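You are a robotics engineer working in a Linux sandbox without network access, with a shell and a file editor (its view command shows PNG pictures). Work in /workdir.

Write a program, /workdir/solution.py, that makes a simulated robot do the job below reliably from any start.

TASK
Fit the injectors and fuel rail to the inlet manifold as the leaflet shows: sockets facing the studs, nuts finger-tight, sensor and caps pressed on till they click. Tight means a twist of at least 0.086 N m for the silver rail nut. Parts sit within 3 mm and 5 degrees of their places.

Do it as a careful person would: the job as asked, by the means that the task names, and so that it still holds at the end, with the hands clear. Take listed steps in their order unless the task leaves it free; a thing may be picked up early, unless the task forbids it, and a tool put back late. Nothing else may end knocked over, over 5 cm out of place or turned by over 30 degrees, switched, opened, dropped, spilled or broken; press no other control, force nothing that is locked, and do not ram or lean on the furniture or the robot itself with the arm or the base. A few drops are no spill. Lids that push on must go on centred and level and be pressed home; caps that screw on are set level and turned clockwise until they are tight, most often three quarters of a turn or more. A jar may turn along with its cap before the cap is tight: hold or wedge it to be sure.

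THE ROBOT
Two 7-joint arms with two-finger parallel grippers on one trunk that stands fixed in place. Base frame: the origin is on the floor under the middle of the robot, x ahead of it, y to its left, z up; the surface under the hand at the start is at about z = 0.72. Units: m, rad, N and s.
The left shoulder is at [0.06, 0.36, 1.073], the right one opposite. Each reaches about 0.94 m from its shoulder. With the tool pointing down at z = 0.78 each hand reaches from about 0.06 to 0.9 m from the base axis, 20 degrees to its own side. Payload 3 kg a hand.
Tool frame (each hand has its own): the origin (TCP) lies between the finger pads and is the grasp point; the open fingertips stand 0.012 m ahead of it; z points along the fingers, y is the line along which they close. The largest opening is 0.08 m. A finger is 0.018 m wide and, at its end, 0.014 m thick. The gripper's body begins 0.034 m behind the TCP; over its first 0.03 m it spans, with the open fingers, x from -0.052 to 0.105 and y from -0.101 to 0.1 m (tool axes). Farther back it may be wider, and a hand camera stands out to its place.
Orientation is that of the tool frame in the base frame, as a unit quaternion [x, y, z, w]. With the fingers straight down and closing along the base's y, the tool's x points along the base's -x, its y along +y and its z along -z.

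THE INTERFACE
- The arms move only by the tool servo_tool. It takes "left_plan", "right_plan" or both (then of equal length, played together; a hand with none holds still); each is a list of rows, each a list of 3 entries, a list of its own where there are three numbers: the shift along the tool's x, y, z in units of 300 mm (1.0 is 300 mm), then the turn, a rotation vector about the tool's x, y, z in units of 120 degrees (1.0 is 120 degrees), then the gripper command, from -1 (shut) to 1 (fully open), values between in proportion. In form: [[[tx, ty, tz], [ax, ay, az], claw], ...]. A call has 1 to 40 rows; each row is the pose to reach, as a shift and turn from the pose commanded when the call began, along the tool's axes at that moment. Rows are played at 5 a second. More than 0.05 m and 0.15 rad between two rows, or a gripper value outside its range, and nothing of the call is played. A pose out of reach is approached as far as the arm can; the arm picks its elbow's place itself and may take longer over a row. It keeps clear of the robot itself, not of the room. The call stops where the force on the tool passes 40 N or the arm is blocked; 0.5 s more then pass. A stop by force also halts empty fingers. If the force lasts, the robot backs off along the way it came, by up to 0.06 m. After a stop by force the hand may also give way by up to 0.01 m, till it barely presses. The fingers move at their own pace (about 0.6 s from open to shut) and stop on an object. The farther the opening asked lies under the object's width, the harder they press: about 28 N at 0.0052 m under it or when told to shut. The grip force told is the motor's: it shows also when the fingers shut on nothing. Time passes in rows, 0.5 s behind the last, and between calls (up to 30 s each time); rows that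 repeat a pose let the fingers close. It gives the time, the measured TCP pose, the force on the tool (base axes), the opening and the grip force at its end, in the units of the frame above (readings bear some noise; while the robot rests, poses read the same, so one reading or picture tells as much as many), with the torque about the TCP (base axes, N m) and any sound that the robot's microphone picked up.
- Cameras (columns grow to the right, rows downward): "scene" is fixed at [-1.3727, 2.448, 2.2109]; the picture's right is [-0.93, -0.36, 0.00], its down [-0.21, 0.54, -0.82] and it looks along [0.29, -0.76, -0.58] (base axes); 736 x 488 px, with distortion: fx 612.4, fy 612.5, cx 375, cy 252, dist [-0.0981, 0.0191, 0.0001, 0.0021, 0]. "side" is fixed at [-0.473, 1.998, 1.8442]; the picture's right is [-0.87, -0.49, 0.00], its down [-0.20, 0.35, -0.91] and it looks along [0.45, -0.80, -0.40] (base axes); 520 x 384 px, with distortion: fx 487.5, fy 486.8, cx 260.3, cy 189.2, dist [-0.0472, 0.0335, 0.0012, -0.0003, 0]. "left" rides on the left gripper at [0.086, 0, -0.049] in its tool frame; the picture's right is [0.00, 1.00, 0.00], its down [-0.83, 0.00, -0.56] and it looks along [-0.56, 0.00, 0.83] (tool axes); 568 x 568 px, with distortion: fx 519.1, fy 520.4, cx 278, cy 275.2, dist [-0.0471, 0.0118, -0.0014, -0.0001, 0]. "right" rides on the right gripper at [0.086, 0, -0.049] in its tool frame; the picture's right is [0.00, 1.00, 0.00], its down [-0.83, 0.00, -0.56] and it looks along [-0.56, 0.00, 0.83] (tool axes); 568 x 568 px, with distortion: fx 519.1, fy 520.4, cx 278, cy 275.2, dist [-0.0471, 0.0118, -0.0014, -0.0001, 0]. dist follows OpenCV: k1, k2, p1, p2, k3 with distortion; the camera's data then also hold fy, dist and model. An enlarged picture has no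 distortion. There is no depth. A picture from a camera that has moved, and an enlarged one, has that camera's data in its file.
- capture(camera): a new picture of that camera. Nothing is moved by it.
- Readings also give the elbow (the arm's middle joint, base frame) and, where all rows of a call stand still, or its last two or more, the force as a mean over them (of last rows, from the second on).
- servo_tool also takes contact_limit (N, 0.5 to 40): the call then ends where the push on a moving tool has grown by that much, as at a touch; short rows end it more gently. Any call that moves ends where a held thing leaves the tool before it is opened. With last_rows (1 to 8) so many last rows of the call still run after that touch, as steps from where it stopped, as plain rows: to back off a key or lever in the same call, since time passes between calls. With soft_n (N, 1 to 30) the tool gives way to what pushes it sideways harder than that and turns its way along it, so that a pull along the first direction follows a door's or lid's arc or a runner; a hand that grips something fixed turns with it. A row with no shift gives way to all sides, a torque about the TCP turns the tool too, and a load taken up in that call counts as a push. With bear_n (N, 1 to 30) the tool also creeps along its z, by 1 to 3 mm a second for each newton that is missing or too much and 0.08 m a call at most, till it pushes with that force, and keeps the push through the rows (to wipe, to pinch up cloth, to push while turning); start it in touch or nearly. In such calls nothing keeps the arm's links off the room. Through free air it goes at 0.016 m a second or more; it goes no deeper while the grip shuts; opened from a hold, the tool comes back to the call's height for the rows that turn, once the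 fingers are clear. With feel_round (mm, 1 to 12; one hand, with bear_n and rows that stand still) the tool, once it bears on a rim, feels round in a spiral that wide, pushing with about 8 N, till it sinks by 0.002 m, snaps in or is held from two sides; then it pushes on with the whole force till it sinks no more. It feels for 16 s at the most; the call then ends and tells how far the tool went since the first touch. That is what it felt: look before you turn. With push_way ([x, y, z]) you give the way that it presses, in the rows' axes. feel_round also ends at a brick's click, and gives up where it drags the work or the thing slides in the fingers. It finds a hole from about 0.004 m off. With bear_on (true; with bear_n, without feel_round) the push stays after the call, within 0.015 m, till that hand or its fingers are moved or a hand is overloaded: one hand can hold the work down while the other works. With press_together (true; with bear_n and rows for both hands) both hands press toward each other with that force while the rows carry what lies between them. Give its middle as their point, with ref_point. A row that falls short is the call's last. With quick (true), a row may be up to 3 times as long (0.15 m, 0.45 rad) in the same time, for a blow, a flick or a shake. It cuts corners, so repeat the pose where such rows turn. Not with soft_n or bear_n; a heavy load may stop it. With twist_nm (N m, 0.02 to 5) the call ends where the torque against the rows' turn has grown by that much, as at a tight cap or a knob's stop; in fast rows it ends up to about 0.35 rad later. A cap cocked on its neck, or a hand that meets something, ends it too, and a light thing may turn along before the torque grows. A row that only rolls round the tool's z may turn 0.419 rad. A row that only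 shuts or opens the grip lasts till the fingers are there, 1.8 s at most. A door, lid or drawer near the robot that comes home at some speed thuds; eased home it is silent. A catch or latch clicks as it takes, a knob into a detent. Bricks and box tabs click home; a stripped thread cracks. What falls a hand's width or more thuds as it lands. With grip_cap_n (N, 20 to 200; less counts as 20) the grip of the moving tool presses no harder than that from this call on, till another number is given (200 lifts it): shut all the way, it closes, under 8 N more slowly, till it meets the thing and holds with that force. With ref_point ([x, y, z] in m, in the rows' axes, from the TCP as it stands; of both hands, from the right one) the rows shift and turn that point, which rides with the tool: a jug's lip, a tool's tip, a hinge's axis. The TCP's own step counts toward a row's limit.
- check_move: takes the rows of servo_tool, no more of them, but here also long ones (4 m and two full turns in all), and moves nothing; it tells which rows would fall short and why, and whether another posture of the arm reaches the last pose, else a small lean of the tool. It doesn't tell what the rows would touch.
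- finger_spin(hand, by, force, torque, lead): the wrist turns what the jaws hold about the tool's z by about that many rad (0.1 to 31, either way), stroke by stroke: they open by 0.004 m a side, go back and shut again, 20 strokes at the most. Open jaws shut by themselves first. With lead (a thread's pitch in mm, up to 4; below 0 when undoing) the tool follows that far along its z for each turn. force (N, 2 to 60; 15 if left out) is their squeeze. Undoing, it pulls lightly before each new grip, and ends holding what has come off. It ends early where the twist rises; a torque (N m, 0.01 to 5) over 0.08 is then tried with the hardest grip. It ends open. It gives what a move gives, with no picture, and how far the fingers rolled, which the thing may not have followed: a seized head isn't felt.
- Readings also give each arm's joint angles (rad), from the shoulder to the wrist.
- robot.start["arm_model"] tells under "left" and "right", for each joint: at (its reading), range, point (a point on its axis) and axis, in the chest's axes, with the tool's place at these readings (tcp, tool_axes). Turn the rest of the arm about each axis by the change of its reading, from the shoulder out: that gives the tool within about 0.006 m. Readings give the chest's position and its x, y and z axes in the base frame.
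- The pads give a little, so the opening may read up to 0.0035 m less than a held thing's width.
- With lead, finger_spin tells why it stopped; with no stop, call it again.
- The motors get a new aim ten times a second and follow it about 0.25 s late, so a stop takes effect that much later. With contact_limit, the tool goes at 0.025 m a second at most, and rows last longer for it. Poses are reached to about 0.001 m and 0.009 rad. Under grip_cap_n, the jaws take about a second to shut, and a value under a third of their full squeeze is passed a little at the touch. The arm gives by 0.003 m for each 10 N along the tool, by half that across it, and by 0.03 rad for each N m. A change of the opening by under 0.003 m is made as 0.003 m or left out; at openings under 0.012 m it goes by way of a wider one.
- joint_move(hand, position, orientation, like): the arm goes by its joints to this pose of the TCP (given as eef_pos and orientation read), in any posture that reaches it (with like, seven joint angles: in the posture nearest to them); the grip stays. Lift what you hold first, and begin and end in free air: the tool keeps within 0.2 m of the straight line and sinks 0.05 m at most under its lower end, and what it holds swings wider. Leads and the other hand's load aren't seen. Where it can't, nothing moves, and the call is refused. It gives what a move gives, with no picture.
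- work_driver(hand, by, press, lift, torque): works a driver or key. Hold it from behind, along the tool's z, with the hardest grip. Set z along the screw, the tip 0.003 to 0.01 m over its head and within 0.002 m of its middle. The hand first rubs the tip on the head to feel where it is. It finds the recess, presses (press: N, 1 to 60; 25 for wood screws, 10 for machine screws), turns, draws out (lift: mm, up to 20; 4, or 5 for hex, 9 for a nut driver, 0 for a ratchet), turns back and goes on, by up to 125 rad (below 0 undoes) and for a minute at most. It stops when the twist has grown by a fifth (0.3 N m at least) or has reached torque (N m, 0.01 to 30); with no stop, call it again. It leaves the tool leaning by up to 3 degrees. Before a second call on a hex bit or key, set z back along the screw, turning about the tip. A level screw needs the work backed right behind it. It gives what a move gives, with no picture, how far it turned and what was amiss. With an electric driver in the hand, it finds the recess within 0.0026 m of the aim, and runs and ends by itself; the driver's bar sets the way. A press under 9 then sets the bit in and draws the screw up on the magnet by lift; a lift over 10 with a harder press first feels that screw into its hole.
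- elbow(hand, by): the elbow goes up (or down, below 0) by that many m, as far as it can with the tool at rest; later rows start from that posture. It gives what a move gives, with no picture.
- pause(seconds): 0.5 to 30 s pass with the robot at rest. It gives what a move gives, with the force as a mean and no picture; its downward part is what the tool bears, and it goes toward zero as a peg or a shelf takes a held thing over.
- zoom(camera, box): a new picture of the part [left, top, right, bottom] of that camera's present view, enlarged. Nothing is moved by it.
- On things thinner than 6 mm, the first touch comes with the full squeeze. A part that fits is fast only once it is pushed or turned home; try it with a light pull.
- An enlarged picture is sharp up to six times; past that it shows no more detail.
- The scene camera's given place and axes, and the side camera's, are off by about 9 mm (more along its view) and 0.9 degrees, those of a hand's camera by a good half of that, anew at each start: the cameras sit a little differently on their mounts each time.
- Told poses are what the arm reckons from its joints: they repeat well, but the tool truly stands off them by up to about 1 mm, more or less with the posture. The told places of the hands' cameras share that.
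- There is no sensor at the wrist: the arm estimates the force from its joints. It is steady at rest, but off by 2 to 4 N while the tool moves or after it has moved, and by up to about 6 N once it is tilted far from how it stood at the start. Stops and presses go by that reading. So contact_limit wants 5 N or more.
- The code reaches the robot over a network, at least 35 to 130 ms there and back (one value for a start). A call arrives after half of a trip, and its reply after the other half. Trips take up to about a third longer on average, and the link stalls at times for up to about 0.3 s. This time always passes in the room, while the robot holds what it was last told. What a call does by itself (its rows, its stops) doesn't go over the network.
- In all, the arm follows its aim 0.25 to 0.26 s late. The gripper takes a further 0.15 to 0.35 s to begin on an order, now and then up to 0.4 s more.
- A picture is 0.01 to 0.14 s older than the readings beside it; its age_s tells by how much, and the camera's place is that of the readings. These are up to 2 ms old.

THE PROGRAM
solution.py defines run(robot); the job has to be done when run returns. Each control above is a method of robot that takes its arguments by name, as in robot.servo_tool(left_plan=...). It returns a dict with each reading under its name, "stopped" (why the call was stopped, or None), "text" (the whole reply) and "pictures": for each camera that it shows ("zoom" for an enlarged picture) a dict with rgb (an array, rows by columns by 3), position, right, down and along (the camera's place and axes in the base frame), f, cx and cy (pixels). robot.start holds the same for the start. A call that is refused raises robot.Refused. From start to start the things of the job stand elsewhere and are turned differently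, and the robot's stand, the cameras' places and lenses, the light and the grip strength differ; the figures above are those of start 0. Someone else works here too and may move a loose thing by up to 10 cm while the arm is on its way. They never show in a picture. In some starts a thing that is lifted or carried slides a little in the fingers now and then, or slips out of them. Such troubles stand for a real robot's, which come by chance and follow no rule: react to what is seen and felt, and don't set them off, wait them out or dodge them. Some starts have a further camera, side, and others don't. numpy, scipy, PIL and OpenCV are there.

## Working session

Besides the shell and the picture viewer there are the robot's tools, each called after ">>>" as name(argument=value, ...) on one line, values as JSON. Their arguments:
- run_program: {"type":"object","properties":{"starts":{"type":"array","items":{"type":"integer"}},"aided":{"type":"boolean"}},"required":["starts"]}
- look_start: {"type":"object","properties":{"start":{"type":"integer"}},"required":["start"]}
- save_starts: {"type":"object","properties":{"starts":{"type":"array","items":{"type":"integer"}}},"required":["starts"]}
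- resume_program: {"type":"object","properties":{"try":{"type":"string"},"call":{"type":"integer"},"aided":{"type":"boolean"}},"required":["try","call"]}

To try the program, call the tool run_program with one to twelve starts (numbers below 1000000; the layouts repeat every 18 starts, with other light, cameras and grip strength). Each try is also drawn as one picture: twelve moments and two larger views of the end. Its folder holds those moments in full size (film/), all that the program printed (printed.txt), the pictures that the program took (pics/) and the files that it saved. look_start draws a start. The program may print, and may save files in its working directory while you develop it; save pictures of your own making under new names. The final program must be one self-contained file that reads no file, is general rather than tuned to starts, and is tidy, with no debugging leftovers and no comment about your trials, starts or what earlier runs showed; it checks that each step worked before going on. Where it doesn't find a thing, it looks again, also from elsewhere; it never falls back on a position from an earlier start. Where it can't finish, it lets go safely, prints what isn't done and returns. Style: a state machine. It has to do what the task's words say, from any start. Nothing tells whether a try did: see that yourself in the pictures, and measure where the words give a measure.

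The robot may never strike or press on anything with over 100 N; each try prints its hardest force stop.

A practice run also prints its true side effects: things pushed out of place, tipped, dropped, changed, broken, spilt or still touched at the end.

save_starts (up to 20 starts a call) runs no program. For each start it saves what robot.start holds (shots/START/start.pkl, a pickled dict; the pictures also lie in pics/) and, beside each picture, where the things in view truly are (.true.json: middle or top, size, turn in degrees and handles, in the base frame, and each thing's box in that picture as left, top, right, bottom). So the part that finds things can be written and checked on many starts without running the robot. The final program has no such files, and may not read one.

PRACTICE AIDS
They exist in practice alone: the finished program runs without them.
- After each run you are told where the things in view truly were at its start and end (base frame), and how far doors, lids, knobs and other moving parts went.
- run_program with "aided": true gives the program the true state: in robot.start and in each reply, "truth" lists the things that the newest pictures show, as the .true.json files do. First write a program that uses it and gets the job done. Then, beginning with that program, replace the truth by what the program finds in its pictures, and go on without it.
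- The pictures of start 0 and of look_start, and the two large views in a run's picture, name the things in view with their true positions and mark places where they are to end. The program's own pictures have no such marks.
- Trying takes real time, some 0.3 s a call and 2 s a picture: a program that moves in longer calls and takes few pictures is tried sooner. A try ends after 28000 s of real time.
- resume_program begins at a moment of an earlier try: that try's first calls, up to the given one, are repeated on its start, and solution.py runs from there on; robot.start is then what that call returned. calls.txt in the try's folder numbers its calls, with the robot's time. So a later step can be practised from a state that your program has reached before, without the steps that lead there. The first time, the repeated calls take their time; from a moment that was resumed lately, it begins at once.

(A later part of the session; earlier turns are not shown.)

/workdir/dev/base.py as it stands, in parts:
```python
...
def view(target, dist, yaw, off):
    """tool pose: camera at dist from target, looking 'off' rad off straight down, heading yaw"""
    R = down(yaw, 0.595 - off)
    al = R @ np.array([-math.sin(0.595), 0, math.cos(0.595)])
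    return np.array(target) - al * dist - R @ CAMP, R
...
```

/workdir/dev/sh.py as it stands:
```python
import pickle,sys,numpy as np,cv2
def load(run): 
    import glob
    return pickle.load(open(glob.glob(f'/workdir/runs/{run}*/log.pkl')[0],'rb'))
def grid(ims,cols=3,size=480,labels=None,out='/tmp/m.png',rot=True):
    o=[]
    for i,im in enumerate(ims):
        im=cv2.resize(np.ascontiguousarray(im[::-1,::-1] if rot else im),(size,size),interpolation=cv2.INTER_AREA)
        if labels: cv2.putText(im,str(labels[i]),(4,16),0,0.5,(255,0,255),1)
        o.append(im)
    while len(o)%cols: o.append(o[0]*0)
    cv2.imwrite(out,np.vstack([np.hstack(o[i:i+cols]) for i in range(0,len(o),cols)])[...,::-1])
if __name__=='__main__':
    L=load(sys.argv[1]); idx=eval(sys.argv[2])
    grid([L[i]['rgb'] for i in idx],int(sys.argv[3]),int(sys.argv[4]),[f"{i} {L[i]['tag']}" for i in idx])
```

```bash
cd /workdir; python3 -c "
import sys; sys.path.insert(0,'dev')
from sh import *
np.set_printoptions(precision=4,suppress=True,linewidth=150)
L=load('007')
for i in (0,1,4,5,10,15,16,21,22,23,28,29,32,35,36,42,45,47,49,51,60):
    P=L[i]; p,R=P['pose']; print(i,P['arm'],R.T@(P['position']-p)*1000,R.T@P['along'],R.T@P['right'])
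for s in (1,5,9):
  for P in load('00[56]_start%d/..'%s)[:0]: pass
import glob
for s in (1,5):
  for P in pickle.load(open(glob.glob(f'runs/005_start{s}/log.pkl')[0],'rb'))[::2]:
    p,R=P['pose']; print(s,P['arm'],R.T@(P['position']-p)*1000,R.T@P['along'],R.T@P['right'])
" 2>&1 | grep -v Error | head -40
```

```text
Traceback (most recent call last):
  File "<string>", line 9, in <module>
    for P in load('00[56]_start%d/..'%s)[:0]: pass
             ~~~~^^^^^^^^^^^^^^^^^^^^^^^
  File "/workdir/dev/sh.py", line 4, in load
    return pickle.load(open(glob.glob(f'/workdir/runs/{run}*/log.pkl')[0],'rb'))
                            ~~~~~~~~~~~~~~~~~~~~~~~~~~~~~~~~~~~~~~~~~~^^^
0 left [ 86.1954  -1.0421 -48.3743] [-0.5633 -0.0006  0.8263] [0.0006 1.     0.0011]
1 left [ 86.1954  -1.0421 -48.3743] [-0.5633 -0.0006  0.8263] [0.0006 1.     0.0011]
4 left [ 86.1954  -1.0421 -48.3743] [-0.5633 -0.0005  0.8263] [0.0006 1.     0.0011]
5 left [ 86.4332  -1.2221 -48.4122] [-0.563   0.0003  0.8265] [0.0007 1.     0.0001]
10 left [ 86.6197  -1.1804 -48.8927] [-0.5629  0.      0.8265] [0.0018 1.     0.0012]
15 left [ 85.8599  -0.9954 -49.0851] [-0.5616 -0.0004  0.8274] [0.001  1.     0.0012]
16 left [ 85.227   -0.516  -48.3511] [-0.5629 -0.0003  0.8265] [-0.0005  1.0001 -0.0001]
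21 left [ 84.9167  -0.4468 -49.3852] [-0.5633  0.0006  0.8262] [ 0.0008  1.     -0.0002]
22 left [ 87.1931  -0.0881 -48.5324] [-0.5627 -0.0025  0.8266] [-0.0008  1.      0.0025]
23 left [ 86.6878   0.3926 -48.7695] [-0.5608 -0.0002  0.828 ] [0.0001 1.     0.0005]
28 left [ 86.4363  -0.7634 -48.5605] [-0.5627 -0.0007  0.8267] [-0.0002  1.      0.0007]
29 left [ 86.3888  -0.934  -48.1303] [-0.5636 -0.0016  0.8261] [0.0008 1.     0.0025]
32 left [ 86.4909  -1.1278 -48.9199] [-0.5638  0.0018  0.8258] [ 0.0014  1.     -0.0012]
35 left [ 85.2027  -0.5492 -48.7407] [-0.5629  0.0009  0.8265] [ 0.001   1.     -0.0004]
36 left [ 86.2633  -1.1816 -48.4312] [-0.563  -0.0003  0.8265] [0.0002 1.     0.0005]
42 left [ 86.5464  -1.0393 -48.3582] [-0.5623  0.0001  0.8269] [0.     1.     0.0001]
45 right [ 85.5759   0.039  -48.3427] [-0.562  -0.0006  0.8272] [-0.0007  1.      0.0003]
47 right [ 86.3738  -0.3    -48.1238] [-0.5633 -0.0006  0.8262] [0.0006 1.     0.0012]
49 right [ 86.3838  -0.2606 -48.185 ] [-0.5612 -0.0014  0.8276] [0.0005 1.0001 0.0019]
51 right [ 85.6508  -0.3612 -48.089 ] [-0.5637 -0.0018  0.826 ] [-0.0012  1.      0.0014]
60 right [ 86.2921   0.0383 -47.8709] [-0.564  -0.0009  0.8258] [-0.      1.      0.0011]
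```

```bash
cd /workdir; python3 dev/sh.py 007 "[0,10,16,1,6,12,8,14,30]" 3 520
```

```text
(no output)
```

View /tmp/m.png

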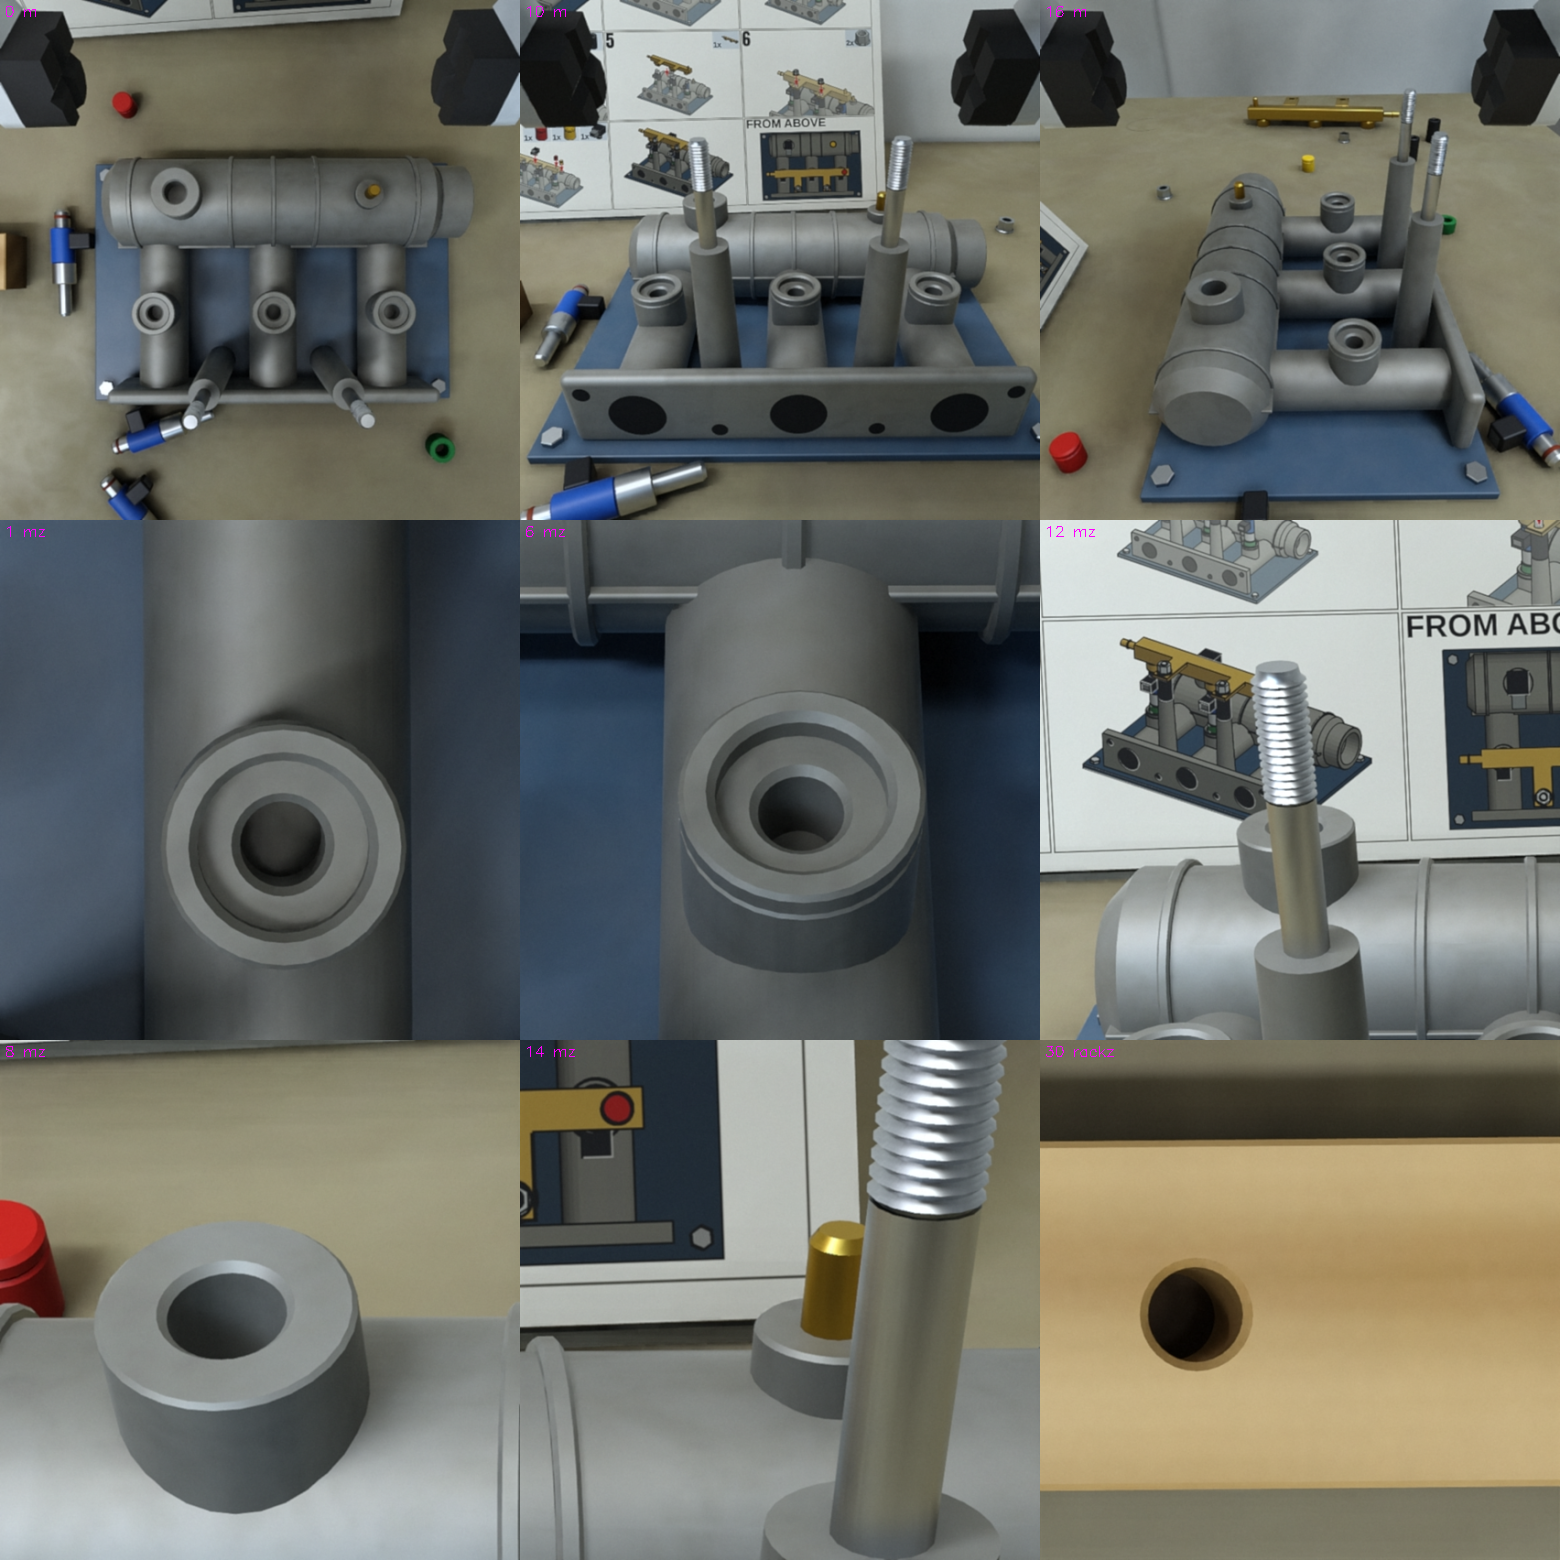

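```bash
cd /workdir; cat > dev/tri.py <<'EOF'
import sys; sys.path.insert(0,'dev')
from sh import *
from scipy.optimize import least_squares
from scipy.spatial.transform import Rotation as Rot
np.set_printoptions(precision=1,suppress=True,linewidth=150)
L=load('007')
obs={0:dict(bL=(153,313),bM=(274,313),bR=(394,312),sL=(190,420),sR=(368,421),port=(175,193),nip=(374,190),nl=(106,388),nr=(440,387),c_nl=(95,399),c_nr=(451,397),c_fl=(98,164)),
10:dict(sL=(178,141),sR=(383,139),bL=(137,287),bM=(275,286),bR=(415,284),nl=(31,435),nip=(362,193),c_nl=(9,457),pL=(191,250),pR=(370,249),flL=(42,373),flR=(512,370)),
16:dict(sL=(401,136),sR=(370,91),bL=(315,334),bM=(304,256),bR=(296,202),port=(173,288),nip=(199,184),fl=(123,474),nl=(436,470),c_fl=(102,494),c_nl=(458,492),pL=(386,217),pR=(363,159),flL=(436,398),flR=(399,283))}
names=sorted({k for o in obs.values() for k in o if sum(k in q for q in obs.values())>1})
def res(x):
    r=list(x[:3]/3*0.5)+list(x[3:6]/6*0.5)
    for i,o in obs.items():
        P=L[i]; Rc=np.array([P['right'],P['down'],P['along']]).T
        c=P['position']+Rc@x[:3]/1000; Rc=Rc@Rot.from_rotvec(x[3:6]/1000).as_matrix()
        for k,(a,b) in o.items():
            if k not in names: continue
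            j=names.index(k); q=Rc.T@(x[6+3*j:9+3*j]/1000-c)
            r+=[P['f']*q[0]/q[2]+P['cx']-(567.5-(a+.5)*568/520),P['f']*q[1]/q[2]+P['cy']-(567.5-(b+.5)*568/520)]
    return np.array(r)
s=least_squares(res,np.r_[np.zeros(6),np.tile([650,130,770.],len(names))],loss='soft_l1')
print(s.x[:6],np.abs(s.fun).mean())
X=s.x[6:].reshape(-1,3); o=X[names.index('bM')]*[1,1,0]+[0,0,720]; print(o)
for k,x in zip(names,X): print(k,x-o)
EOF
python3 dev/tri.py
```

```text
[-0.9 -1.4 -2.1 -4.7 -3.5 11.1] 2.1029619197724956
[626.8 130.2 720. ]
bL [ 0.1 76.2 58.8]
bM [ 0.   0.  57.8]
bR [  0.3 -77.5  58. ]
c_fl [108.5 130.    4. ]
c_nl [-67.4 132.    4.8]
flL [-54.9 109.6  48. ]
flR [-81.5 -89.3  72.2]
nip [ 73.6 -60.   82.1]
nl [-58.4 123.2   9.5]
pL [-39.8  37.  104.4]
pR [-41.1 -39.1 104.5]
port [74.3 58.1 76.8]
sL [-39.7  38.1 150.5]
sR [-40.5 -39.2 150.9]
```

```bash
mkdir -p /workdir/src; cd /workdir; cat > src/a_geometry.py <<'EOF'
"""Fit seals, injectors, spacers, fuel rail, nuts, caps and air sensor to the inlet manifold.

The hand cameras find every thing by fitting a model of it to their pictures. A planner picks
grasps that the arms reach without touching anything, and a state machine takes the parts through
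the leaflet's steps, checking each before it goes on.
"""
import itertools
import math

import cv2
import numpy as np
from scipy.optimize import minimize
from scipy.spatial.transform import Rotation

MM = 1e-3
DEG = math.pi / 180
EX, EY, EZ = np.eye(3)


# ---------------------------------------------------------------------------------------------
# Poses (4 x 4 matrices) and shapes
# ---------------------------------------------------------------------------------------------

def unit(v):
    v = np.asarray(v, float)
    return v / np.maximum(np.linalg.norm(v, axis=-1, keepdims=True), 1e-12)


def pose(rotation=None, place=(0, 0, 0)):
    T = np.eye(4)
    if rotation is not None:
        T[:3, :3] = rotation
    T[:3, 3] = place
    return T


def shift(x=0.0, y=0.0, z=0.0):
    return pose(None, (x, y, z))


def turn(vector):
    return pose(cv2.Rodrigues(np.asarray(vector, float))[0])


def nudge(x):
    """The pose that shifts by x[:3] and turns by the rotation vector x[3:6]."""
    T = turn(x[3:6])
    T[:3, 3] = x[:3]
    return T


def inverse(T):
    return pose(T[:3, :3].T, -T[:3, :3].T @ T[:3, 3])


def apply(T, points):
    return np.asarray(points) @ T[:3, :3].T + T[:3, 3]


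def moved(T, by):
    """T shifted by a vector in the outer frame."""
    return pose(T[:3, :3], T[:3, 3] + by)


def rotation_vector(R):
    return Rotation.from_matrix(R[:3, :3]).as_rotvec()


def gap(A, B):
    """Distance and angle between two poses."""
    return np.linalg.norm(A[:3, 3] - B[:3, 3]), np.linalg.norm(rotation_vector(A[:3, :3].T @ B[:3, :3]))


def between(A, B, share):
    R = A @ turn(share * rotation_vector(A[:3, :3].T @ B[:3, :3]))
    return pose(R[:3, :3], A[:3, 3] + share * (B[:3, 3] - A[:3, 3]))


def angle(a, b):
    return math.acos(np.clip(unit(a) @ unit(b), -1, 1))


def frame_about(axis):
    """A rotation whose z is the given axis."""
    z = unit(axis)
    x = unit(np.cross(EY, z)) if abs(z[1]) < 0.9 else unit(np.cross(z, EZ))
    return np.column_stack([x, np.cross(z, x), z])


class Shape:
    """A rigid body of cones and boxes, with the edges that a camera sees. It is built in mm."""

    def __init__(self, spacing=1.0):
        self.spacing = spacing
        self.solids = []        # (pose, half sizes, end radii or None for a box, colour)
        self.creases = []       # (points, tangents, normal of the face that shows them or zero)
        self.sides = []         # (points on the axis, radii, axis, two normals that bound the side)

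    def ring(self, base, axis, radius, height, facing=0):
        R = frame_about(axis)
        a = np.linspace(0, 2 * math.pi, max(16, round(2 * math.pi * radius / self.spacing)), endpoint=False)
        local = np.column_stack([radius * np.cos(a), radius * np.sin(a), np.full(len(a), height)])
        tangents = np.column_stack([-np.sin(a), np.cos(a), 0 * a]) @ R.T
        self.creases.append(((local @ R.T + base) * MM, tangents, np.tile(facing * R[:, 2], (len(a), 1))))
        return self

    def line(self, a, b):
        a, b = np.array(a, float), np.array(b, float)
        s = self._steps(np.linalg.norm(b - a))
        self.creases.append(((a + s[:, None] * (b - a)) * MM, np.tile(unit(b - a), (len(s), 1)), np.zeros((len(s), 3))))
        return self

    def lathe(self, base, axis, profile, colour=None, rings=None, edges=True):
        """A body turned about an axis; the profile lists (radius, height) from the base on."""
        base, axis = np.array(base, float), unit(axis)
        for (r0, h0), (r1, h1) in zip(profile, profile[1:]):
            if h1 > h0:
                centre = pose(frame_about(axis), (base + axis * (h0 + h1) / 2) * MM)
                half = np.array([max(r0, r1), max(r0, r1), (h1 - h0) / 2]) * MM
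                self.solids.append((centre, half, (r0 * MM, r1 * MM), colour))
                if edges and h1 - h0 > 2:
                    self._side(base + axis * h0, base + axis * h1, r0, r1)
        for index in range(len(profile)) if rings is None else rings:
            if edges:
                self.ring(base, axis, *profile[index])
        return self

    def box(self, low, high, colour=None, fillet=0.0, edges=True, at=np.eye(4)):
        low, high = np.array(low, float), np.array(high, float)
        middle, half = (low + high) / 2, (high - low) / 2
        self.solids.append((at @ pose(None, middle * MM), (half - 0.3 * fillet) * MM, None, colour))
        R, origin = at[:3, :3], at[:3, 3] / MM
        for k, su, sv in itertools.product(range(3), (-1, 1), (-1, 1)) if edges else ():
            along, u, v = np.eye(3)[k], su * np.eye(3)[(k + 1) % 3], sv * np.eye(3)[(k + 2) % 3]
            a, b = (R @ (middle + (u + v + s * along) * (half - fillet)) + origin for s in (-1, 1))
            if fillet:
                self._side(a, b, fillet, fillet, (R @ u, R @ v))
            elif half[k] > 1.5:
                self.line(a, b)
        return self

    def _steps(self, length):
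        count = max(2, round(length / self.spacing))
        return (np.arange(count) + 0.5) / count

    def _side(self, a, b, r0, r1, bounds=np.zeros((2, 3))):
        s = self._steps(np.linalg.norm(b - a))
        self.sides.append(((a + s[:, None] * (b - a)) * MM, (r0 + s * (r1 - r0)) * MM,
                           np.tile(unit(b - a), (len(s), 1)), np.tile(bounds, (len(s), 1, 1))))

    def edges(self, eye):
        """Edge points, their tangents, and which of them face an eye; occlusion is left out."""
        points, tangents, facing = [], [], []
        if self.creases:
            p, t, normal = (np.concatenate(column) for column in zip(*self.creases))
            points, tangents, facing = [p], [t], [((eye - p) * normal).sum(1) >= 0]
        if self.sides:
            p, radius, axis, bounds = (np.concatenate(column) for column in zip(*self.sides))
            out = eye - p
            out -= axis * (out * axis).sum(1, keepdims=True)
            lean = np.minimum(radius / np.maximum(np.linalg.norm(out, axis=1), 1e-9), 1)[:, None]
            for sign in (-1, 1):
                normal = lean * unit(out) + sign * np.sqrt(1 - lean ** 2) * np.cross(axis, unit(out))
                points.append(p + radius[:, None] * normal)
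                tangents.append(axis)
                facing.append((np.einsum('nij,nj->ni', bounds, normal) >= 0).all(1) & (lean[:, 0] < 0.7))
        return np.concatenate(points), np.concatenate(tangents), np.concatenate(facing)

    def placed(self, T):
        return [(T @ centre, half, radii, colour) for centre, half, radii, colour in self.solids]


def hidden(solids, eye, points, slack=0.25 * MM):
    """Which points lie behind one of the solids, seen from the eye."""
    result = np.zeros(len(points), bool)
    for centre, half, radii, _ in solids:
        back = inverse(centre)
        start = apply(back, points)
        way = apply(back, eye) - start
        way[np.abs(way) < 1e-9] = 1e-9
        size = np.maximum(half - slack, 0.5 * half)
        t0, t1 = (-size - start) / way, (size - start) / way
        near, far = np.minimum(t0, t1), np.maximum(t0, t1)
        if radii is None:
            near, far = near.max(1), far.min(1)
        else:
            a = (way[:, :2] ** 2).sum(1)
            b = -(start[:, :2] * way[:, :2]).sum(1) / a
            reach = b * b - ((start[:, :2] ** 2).sum(1) - (min(radii) - slack) ** 2) / a
            root = np.sqrt(np.maximum(reach, 0))
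            near, far = np.maximum(near[:, 2], b - root), np.minimum(far[:, 2], b + root)
        result |= np.maximum(near, 0) < np.minimum(far, 1)
    return result


def distance(solids, points):
    """The distance from each point to the nearest of the solids; below zero inside."""
    best = np.full(len(points), np.inf)
    for centre, half, radii, _ in solids:
        local = (points - centre[:3, 3]) @ centre[:3, :3]
        if radii is None:
            out = np.abs(local) - half
        else:
            out = np.column_stack([np.hypot(local[:, 0], local[:, 1]) - half[0], np.abs(local[:, 2]) - half[2]])
        outside = np.maximum(out, 0)
        best = np.minimum(best, np.sqrt(np.einsum('ij,ij->i', outside, outside)) + np.minimum(out.max(1), 0))
    return best
EOF
cat > dev/dims.py <<'EOF'
"""dev tool: fit dimensions of a parametric shape to multi-view pictures"""
import sys; sys.path.insert(0,'/workdir/dev')
from sh import *
exec(open('/workdir/src/a_geometry.py').read())
np.set_printoptions(precision=2,suppress=True,linewidth=150)
def told(P):
    U,_,V=np.linalg.svd(np.array([P['right'],P['down'],P['along']]).T); return pose(U@V,P['position'])
def prj(P,C,pts):
    q=apply(C,pts); return q[:,:2]/q[:,2:]*P['f']+[P['cx'],P['cy']], q[:,2]
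def prep(P):
    if 'img' not in P: P['img']=cv2.GaussianBlur(np.sqrt(P['rgb'].astype(np.float32)+8),(0,0),0.8)
    return P['img']
def peaks(img,uv,n,rng):
    k=np.arange(-rng-1,rng+2,dtype=np.float32); t=n[:,::-1]*[1,-1]
    pr=0
    for s in (-1.5,0,1.5):
        xy=(uv[:,None]+k[None,:,None]*n[:,None]+s*t[:,None]).astype(np.float32)
        pr=pr+cv2.remap(img,xy[...,0],xy[...,1],cv2.INTER_LINEAR,borderMode=cv2.BORDER_REPLICATE)/3
    g=np.linalg.norm(pr[:,2:]-pr[:,:-2],axis=-1)
    a,b,c=g[:,:-2],g[:,1:-1],g[:,2:]
    pk=(b>a)&(b>=c)&(b>0.15)
    off=k[2:-2]+np.where(pk,0.5*(a-c)/np.minimum(a-2*b+c,-1e-6),0)
    return off,pk*b**2/(b**2+0.5**2)
def fit(make,par,free,pics,T0,mount,sched,posefree=(1,1,1,0,0,1),fitmount=False,viewsig=0.3,occl=lambda T:[],base=told,vc=None):
    """par dict; x = dims + pose(6) + mount(6) + per view(6)"""
    par=dict(par); groups=[tuple(np.round(p['position'],3)) for p in pics]; gs=sorted(set(groups)); nd=len(free)
    x=np.zeros(nd+12+6*len(gs)); x[nd+6:nd+12]=mount
    sig=np.r_[np.full(nd,3.),np.where(posefree,[10,10,10,100,100,100],1e-4),np.array([4,4,4,8,8,8])*(1 if fitmount else 1e-5),np.tile(np.array([1,1,1,1,1,1.])*viewsig,len(gs))]
    x0=x.copy()
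    if fitmount: x0[nd+6:nd+12]=0
    def T(x): return T0@nudge(x[nd:nd+6]*MM)
    def C(x,i):
        g=gs.index(groups[i]); return inverse(base(pics[i])@nudge(x[nd+6:nd+12]*MM)@nudge(x[nd+12+6*g:nd+18+6*g]*MM))@T(x)
    def shp(x):
        q=dict(par); q.update({k:par[k]+x[j] for j,k in enumerate(free)}); return make(**q)
    for smm in sched:
        S=shp(x); Sd=[]
        for j in range(nd):
            for e in (1e-4,-1e-4):
                y=x.copy(); y[j]+=e; s=shp(y)
                if len(s.edges(np.ones(3))[0])==len(S.edges(np.ones(3))[0]): break
            Sd.append((s,e))
        J=[];OFF=[];W=[];SG=[]
        for i,P in enumerate(pics):
            c=C(x,i); eye=inverse(c)[:3,3]; p,t,ok=S.edges(eye); uv,z=prj(P,c,p)
            ok&=(z>0.02)&(uv>8).all(1)&(uv<560).all(1)
            full=(uv-[P['cx'],P['cy']])/P['f']*519
            ok&=~((full[:,1]>135)&(abs(full[:,0])>160))
            idx=np.where(ok)[0]; idx=idx[~hidden(S.solids+occl(T(x)),eye,p[idx])]
            if len(idx)<5: continue
            uv=uv[idx]; d=prj(P,c,p[idx]+t[idx]*1e-4)[0]-uv; n=unit(d[:,::-1]*[1,-1]); sc=P['f']/z[idx]*MM
            Ji=np.zeros((len(idx),len(x)))
            for j in range(nd): Ji[:,j]=((prj(P,c,Sd[j][0].edges(eye)[0][idx])[0]-uv)*n).sum(1)/Sd[j][1]
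            g=gs.index(groups[i])
            for j in list(range(nd,nd+12))+list(range(nd+12+6*g,nd+18+6*g)):
                y=x.copy(); y[j]+=1e-3; Ji[:,j]=((prj(P,C(y,i),p[idx])[0]-uv)*n).sum(1)/1e-3
            off,w=peaks(prep(P),uv,n,60)
            J.append(Ji);OFF.append(off);W.append(w);SG.append(np.maximum(smm*sc,0.7)); P['dbg']=uv
        J,OFF,W,SG=map(np.concatenate,(J,OFF,W,SG)); dx=np.zeros(len(x))
        for it in range(8):
            w=W*np.exp(-0.5*((OFF-(J@dx)[:,None])/SG[:,None])**2); s=w.sum(1); d=(w*OFF).sum(1)/np.maximum(s,1e-9); ww=s/(s+0.15)/SG**2*0.2
            dx=np.linalg.solve(J.T@(J*ww[:,None])+np.diag(sig**-2),J.T@(ww*d)-(x-x0)/sig**2)
        x+=dx
    print('found',(s>0.15).mean().round(2),'pose',T(x)[:3,3]*1000,rotation_vector(T(x))/DEG,'mount',x[nd+6:nd+12],'view rms',x[nd+12:].reshape(-1,6).std(0))
    out={k:round(float(par[k]+x[j]),2) for j,k in enumerate(free)}; print(out); par.update(out)
    return par,T(x),x[nd+6:nd+12]
def show(pics,cols=3,size=568):
    ims=[]
    for P in pics:
        im=cv2.resize(P['rgb'],(size,size))
        for u,v in (P.get('dbg',np.zeros((0,2)))+.5)*size/568-.5: cv2.circle(im,(int(u*8),int(v*8)),3 if size<500 else 5,(255,0,255),-1,cv2.LINE_AA,3)
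        ims.append(im)
    grid(ims,cols,size)
EOF
cat > dev/d_man.py <<'EOF'
from dims import *
def man(px0,px1,py,pz,fx0,fx1,fy,fz,rr,rz,by,cx,cz,cr,sx,sy,p0,p1,ph,sr,sh,br,bh,bc,hr,hz,ox,oy,oh,orr,oi,nx,ny,nb,nbh,nr,nh,e0,e1,kx0,kx1,ky,kh):
    S=Shape(1.5)
    S.box((px0,-py,0),(px1,py,pz))
    S.box((fx0,-fy,pz),(fx1,fy,fz),fillet=3)
    S.lathe((cx,0,cz),EY,[(cr,e0),(cr,e1)],rings=())
    for y in (-by,0,by):
        S.lathe((0,y,rz),EX,[(rr,fx1),(rr,cx)],rings=())
        S.lathe((0,y,0),EZ,[(br,rz),(br,bh-0.5),(br-0.5,bh)],rings=(2,))
        S.ring((0,y,0),EZ,bc,bh)
    for y in (-sy,sy):
        S.lathe((sx,y,0),EZ,[(p0,pz),(p1,ph),(sr,ph),(sr,sh-1.2),(sr-1.2,sh)],rings=(1,2,4))
    S.lathe((ox,oy,0),EZ,[(orr,cz),(orr,oh-.5),(orr-.5,oh)],rings=(2,)).ring((ox,oy,0),EZ,oi,oh)
    S.lathe((nx,ny,0),EZ,[(nb,cz),(nb,nbh),(nr,nbh),(nr,nh-1.2),(nr-1.2,nh)],rings=(1,2,4))
    return S
par=dict(px0=-67.4,px1=108.5,py=131,pz=5,fx0=-60,fx1=-52,fy=112,fz=48,rr=16,rz=28,by=76.5,cx=74,cz=36,cr=29,sx=-40,sy=38.3,p0=11,p1=8.5,ph=104.4,sr=4,sh=150.5,br=14,bh=58,bc=11,hr=4.8,hz=53,ox=74,oy=58,oh=77,orr=14,oi=7.5,nx=74,ny=-59,nb=8,nbh=71,nr=3.2,nh=82,e0=-105,e1=95,kx0=0,kx1=0,ky=0,kh=0)
if __name__=='__main__':
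    L=load('007'); pics=[p for p in L[:29]]; wide=[p for p in pics if p['tag']=='m']
    T=shift(.6268,.1302,.72); m=np.array([-0.9,-1.4,-2.1,-4.7,-3.5,11.1])
    par,T,m=fit(man,par,[],wide,T,m,[3,2,1.5,1],fitmount=True,viewsig=0.1)
    free=[k for k in par if k not in('e0','e1','hr','hz','kx0','kx1','ky','kh')]
    par,T,m=fit(man,par,free,wide,T,m,[1.5,1.5,1,1,0.7,0.5,0.4],fitmount=True,viewsig=0.2)
    pickle.dump((par,T,m),open('/tmp/man.pk','wb'))
    show([wide[i] for i in (0,2,4,6)],2,700)
EOF
cd dev; time python3 d_man.py
```

```text
found 0.95 pose [627.61 129.98 719.99] [0.   0.   0.29] mount [ -1.66  -3.64   0.92 -12.94   0.19   4.1 ] view rms [0.1  0.11 0.06 0.04 0.03 0.01]
{}
found 0.86 pose [626.51 129.7  724.83] [-0.    0.    0.19] mount [-1.46  1.16 -7.47  2.71 -0.62  4.36] view rms [0.2  0.15 0.18 0.08 0.13 0.11]
{'px0': -70.07, 'px1': 110.38, 'py': 135.42, 'pz': 0.05, 'fx0': -61.73, 'fx1': -52.16, 'fy': 112.29, 'fz': 44.04, 'rr': 17.09, 'rz': 20.32, 'by': 78.36, 'cx': 75.83, 'cz': 30.21, 'cr': 29.93, 'sx': -39.91, 'sy': 39.17, 'p0': 11.19, 'p1': 8.62, 'ph': 103.37, 'sr': 3.89, 'sh': 149.54, 'br': 13.83, 'bh': 48.93, 'bc': 10.91, 'ox': 75.52, 'oy': 60.35, 'oh': 74.01, 'orr': 15.28, 'oi': 6.77, 'nx': 75.54, 'ny': -60.18, 'nb': 8.86, 'nbh': 66.07, 'nr': 3.53, 'nh': 78.77}
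real	0m17.344s
user	0m18.485s
sys	0m1.008s
```

View /tmp/m.png

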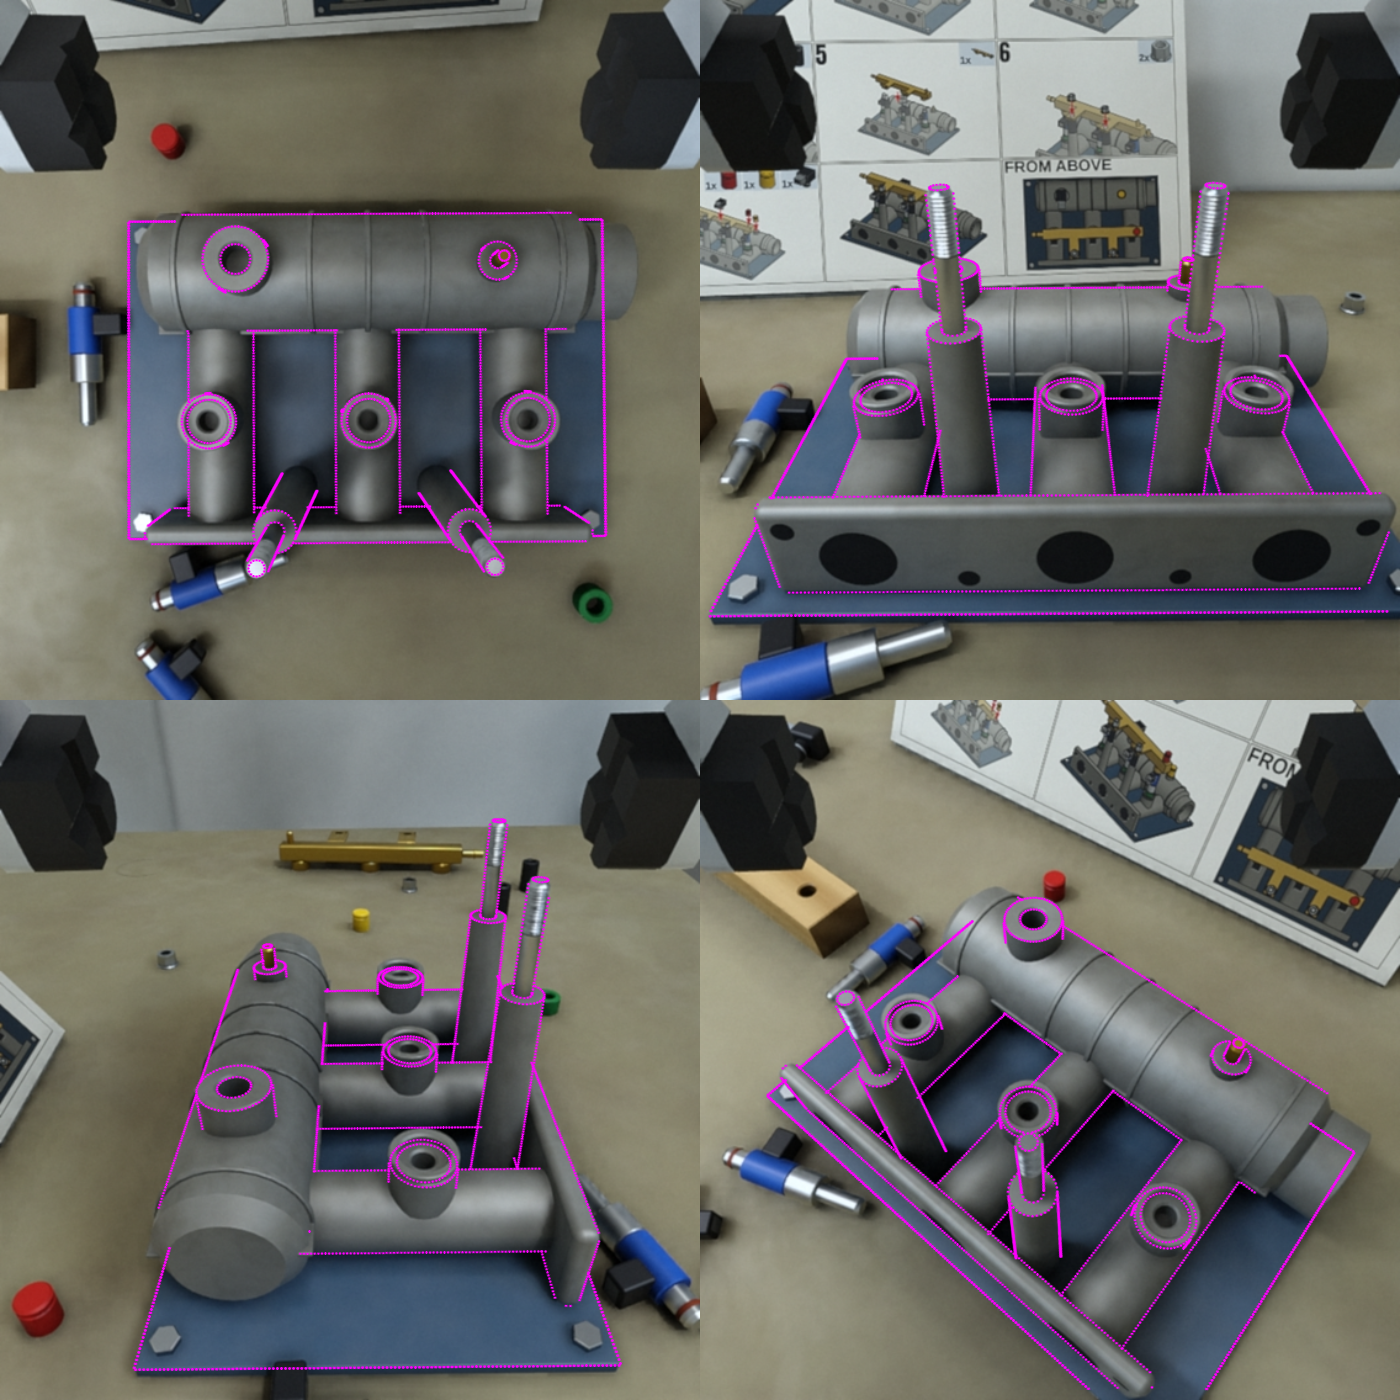

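```bash
cd /workdir/dev; cat > d_man2.py <<'EOF'
from dims import *
def man(px0,px1,py,pz,fx0,fx1,fy,fz,rr,rz,by,cx,cz,cr,sx,sy,p0,p1,ph,sr,sh,sc,br,bh,bc,ox,oy,oh,orr,oi,nx,ny,nb,nbh,nr,nh,nc,dr,dz,hr,hz):
    S=Shape(1.0)
    S.box((px0,-py,0),(px1,py,pz))
    S.box((fx0,-fy,pz-5),(fx1,fy,fz),fillet=3)
    S.lathe((cx,0,cz),EY,[(cr,-105),(cr,95)],rings=())
    for y in (-by,0,by):
        S.lathe((0,y,rz),EX,[(rr,fx1),(rr,cx)],rings=())
        S.lathe((0,y,0),EZ,[(br,rz),(br,hz)],rings=())
        S.ring((0,y,0),EZ,bc,bh).ring((0,y,0),EZ,br-0.5,bh).ring((0,y,0),EZ,hr,hz)
        S.ring((fx0,y,dz),-EX,dr,0.05,1)
    for y in (-sy,sy):
        S.lathe((sx,y,0),EZ,[(p0,pz),(p1,ph),(sr,ph),(sr,sh-sc),(sr-sc,sh)],rings=(1,2,4))
    S.lathe((ox,oy,0),EZ,[(orr,cz),(orr,oh-.5),(orr-.5,oh)],rings=(2,)).ring((ox,oy,0),EZ,oi,oh).ring((ox,oy,0),EZ,oi-1,oh-1)
    S.lathe((nx,ny,0),EZ,[(nb,cz),(nb,nbh),(nr,nbh),(nr,nh-nc),(nr-nc,nh)],rings=(1,2,3,4))
    return S
par=dict(px0=-70,px1=110,py=135,pz=6,fx0=-61.5,fx1=-52,fy=112,fz=50,rr=17,rz=26,by=78,cx=75,cz=36,cr=30,sx=-40,sy=39,p0=11,p1=8.5,ph=109,sr=4,sh=155,sc=1.2,br=14,bh=60,bc=11,ox=75,oy=60,oh=80,orr=15,oi=7.7,nx=75,ny=-60,nb=9,nbh=72,nr=3.5,nh=84,nc=1.2,dr=12.5,dz=26,hr=5.9,hz=56)
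L=load('007'); pics=[p for p in L[:29]]; wide=[p for p in pics if p['tag']=='m']
T=shift(.6265,.1297,.719); m=np.array([-1.46,1.16,-6,2.7,-.6,4.4])
par,T,m=fit(man,par,[],wide,T,m,[1.5,1,1,.7,.5],fitmount=True,viewsig=0.2)
fixed=('px0','px1','py','by','sy','pz')
par,T,m=fit(man,par,[k for k in par if k not in fixed],pics,T,m,[.8,.6,.5,.4,.3,.2,.15],fitmount=True,viewsig=0.3)
pickle.dump((par,T,m),open('/tmp/man.pk','wb'))
show([pics[i] for i in (6,12,8,18,20,10)],3,500)
def rack(x0,x1,y0,y1,h,hx,hy,hp,hr,b0,b1,c0,c1,bh,bx,by,br):
    S=Shape(1.0)
    S.box((x0,y0,0),(x1,y1,h)).box((b0,c0,0),(b1,c1,bh))
    for k in (-1,0,1): S.ring((hx,hy+k*hp,0),EZ,hr,h-1).ring((hx,hy+k*hp,0),EZ,hr+1,h)
    S.ring((bx,by,0),EZ,br,bh-1).ring((bx,by,0),EZ,br+1,bh)
    return S
pickle.dump(0,open('/tmp/x','wb'))
for i in (29,32,35):
    P=L[i]; C=told(P)@nudge(m*MM)
    print(i,P['f'],C[:3,3])
EOF
time python3 d_man2.py; cp /tmp/m.png /tmp/m2.png; cd ..; python3 dev/sh.py 007 "[29,32,35]" 3 520
```

```text
found 0.89 pose [626.85 129.67 719.47] [-0.    0.    0.18] mount [-1.54  1.52 -6.6   3.43 -0.42  4.35] view rms [0.21 0.19 0.19 0.08 0.09 0.1 ]
{}
found 0.89 pose [626.88 129.79 719.12] [-0.    0.    0.13] mount [-1.24  1.38 -6.39  3.41 -1.46  5.  ] view rms [0.17 0.16 0.18 0.36 0.36 0.41]
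{'fx0': -62.08, 'fx1': -52.17, 'fy': 111.68, 'fz': 49.69, 'rr': 17.02, 'rz': 26.14, 'cx': 75.16, 'cz': 36.26, 'cr': 29.96, 'sx': -39.97, 'p0': 11.1, 'p1': 8.53, 'ph': 108.94, 'sr': 3.83, 'sh': 154.95, 'sc': 0.82, 'br': 14.19, 'bh': 59.64, 'bc': 9.88, 'ox': 75.05, 'oy': 60.08, 'oh': 79.59, 'orr': 15.21, 'oi': 6.79, 'nx': 75.02, 'ny': -59.97, 'nb': 8.97, 'nbh': 71.96, 'nr': 3.67, 'nh': 82.97, 'nc': -0.03, 'dr': 13.77, 'dz': 26.53, 'hr': 4.87, 'hz': 55.54}
29 504.9 [0.66 0.43 1.02]
32 504.9 [0.45 0.43 0.91]
35 504.9 [0.6  0.58 0.97]
real	0m26.833s
user	0m32.423s
sys	0m2.438s
```

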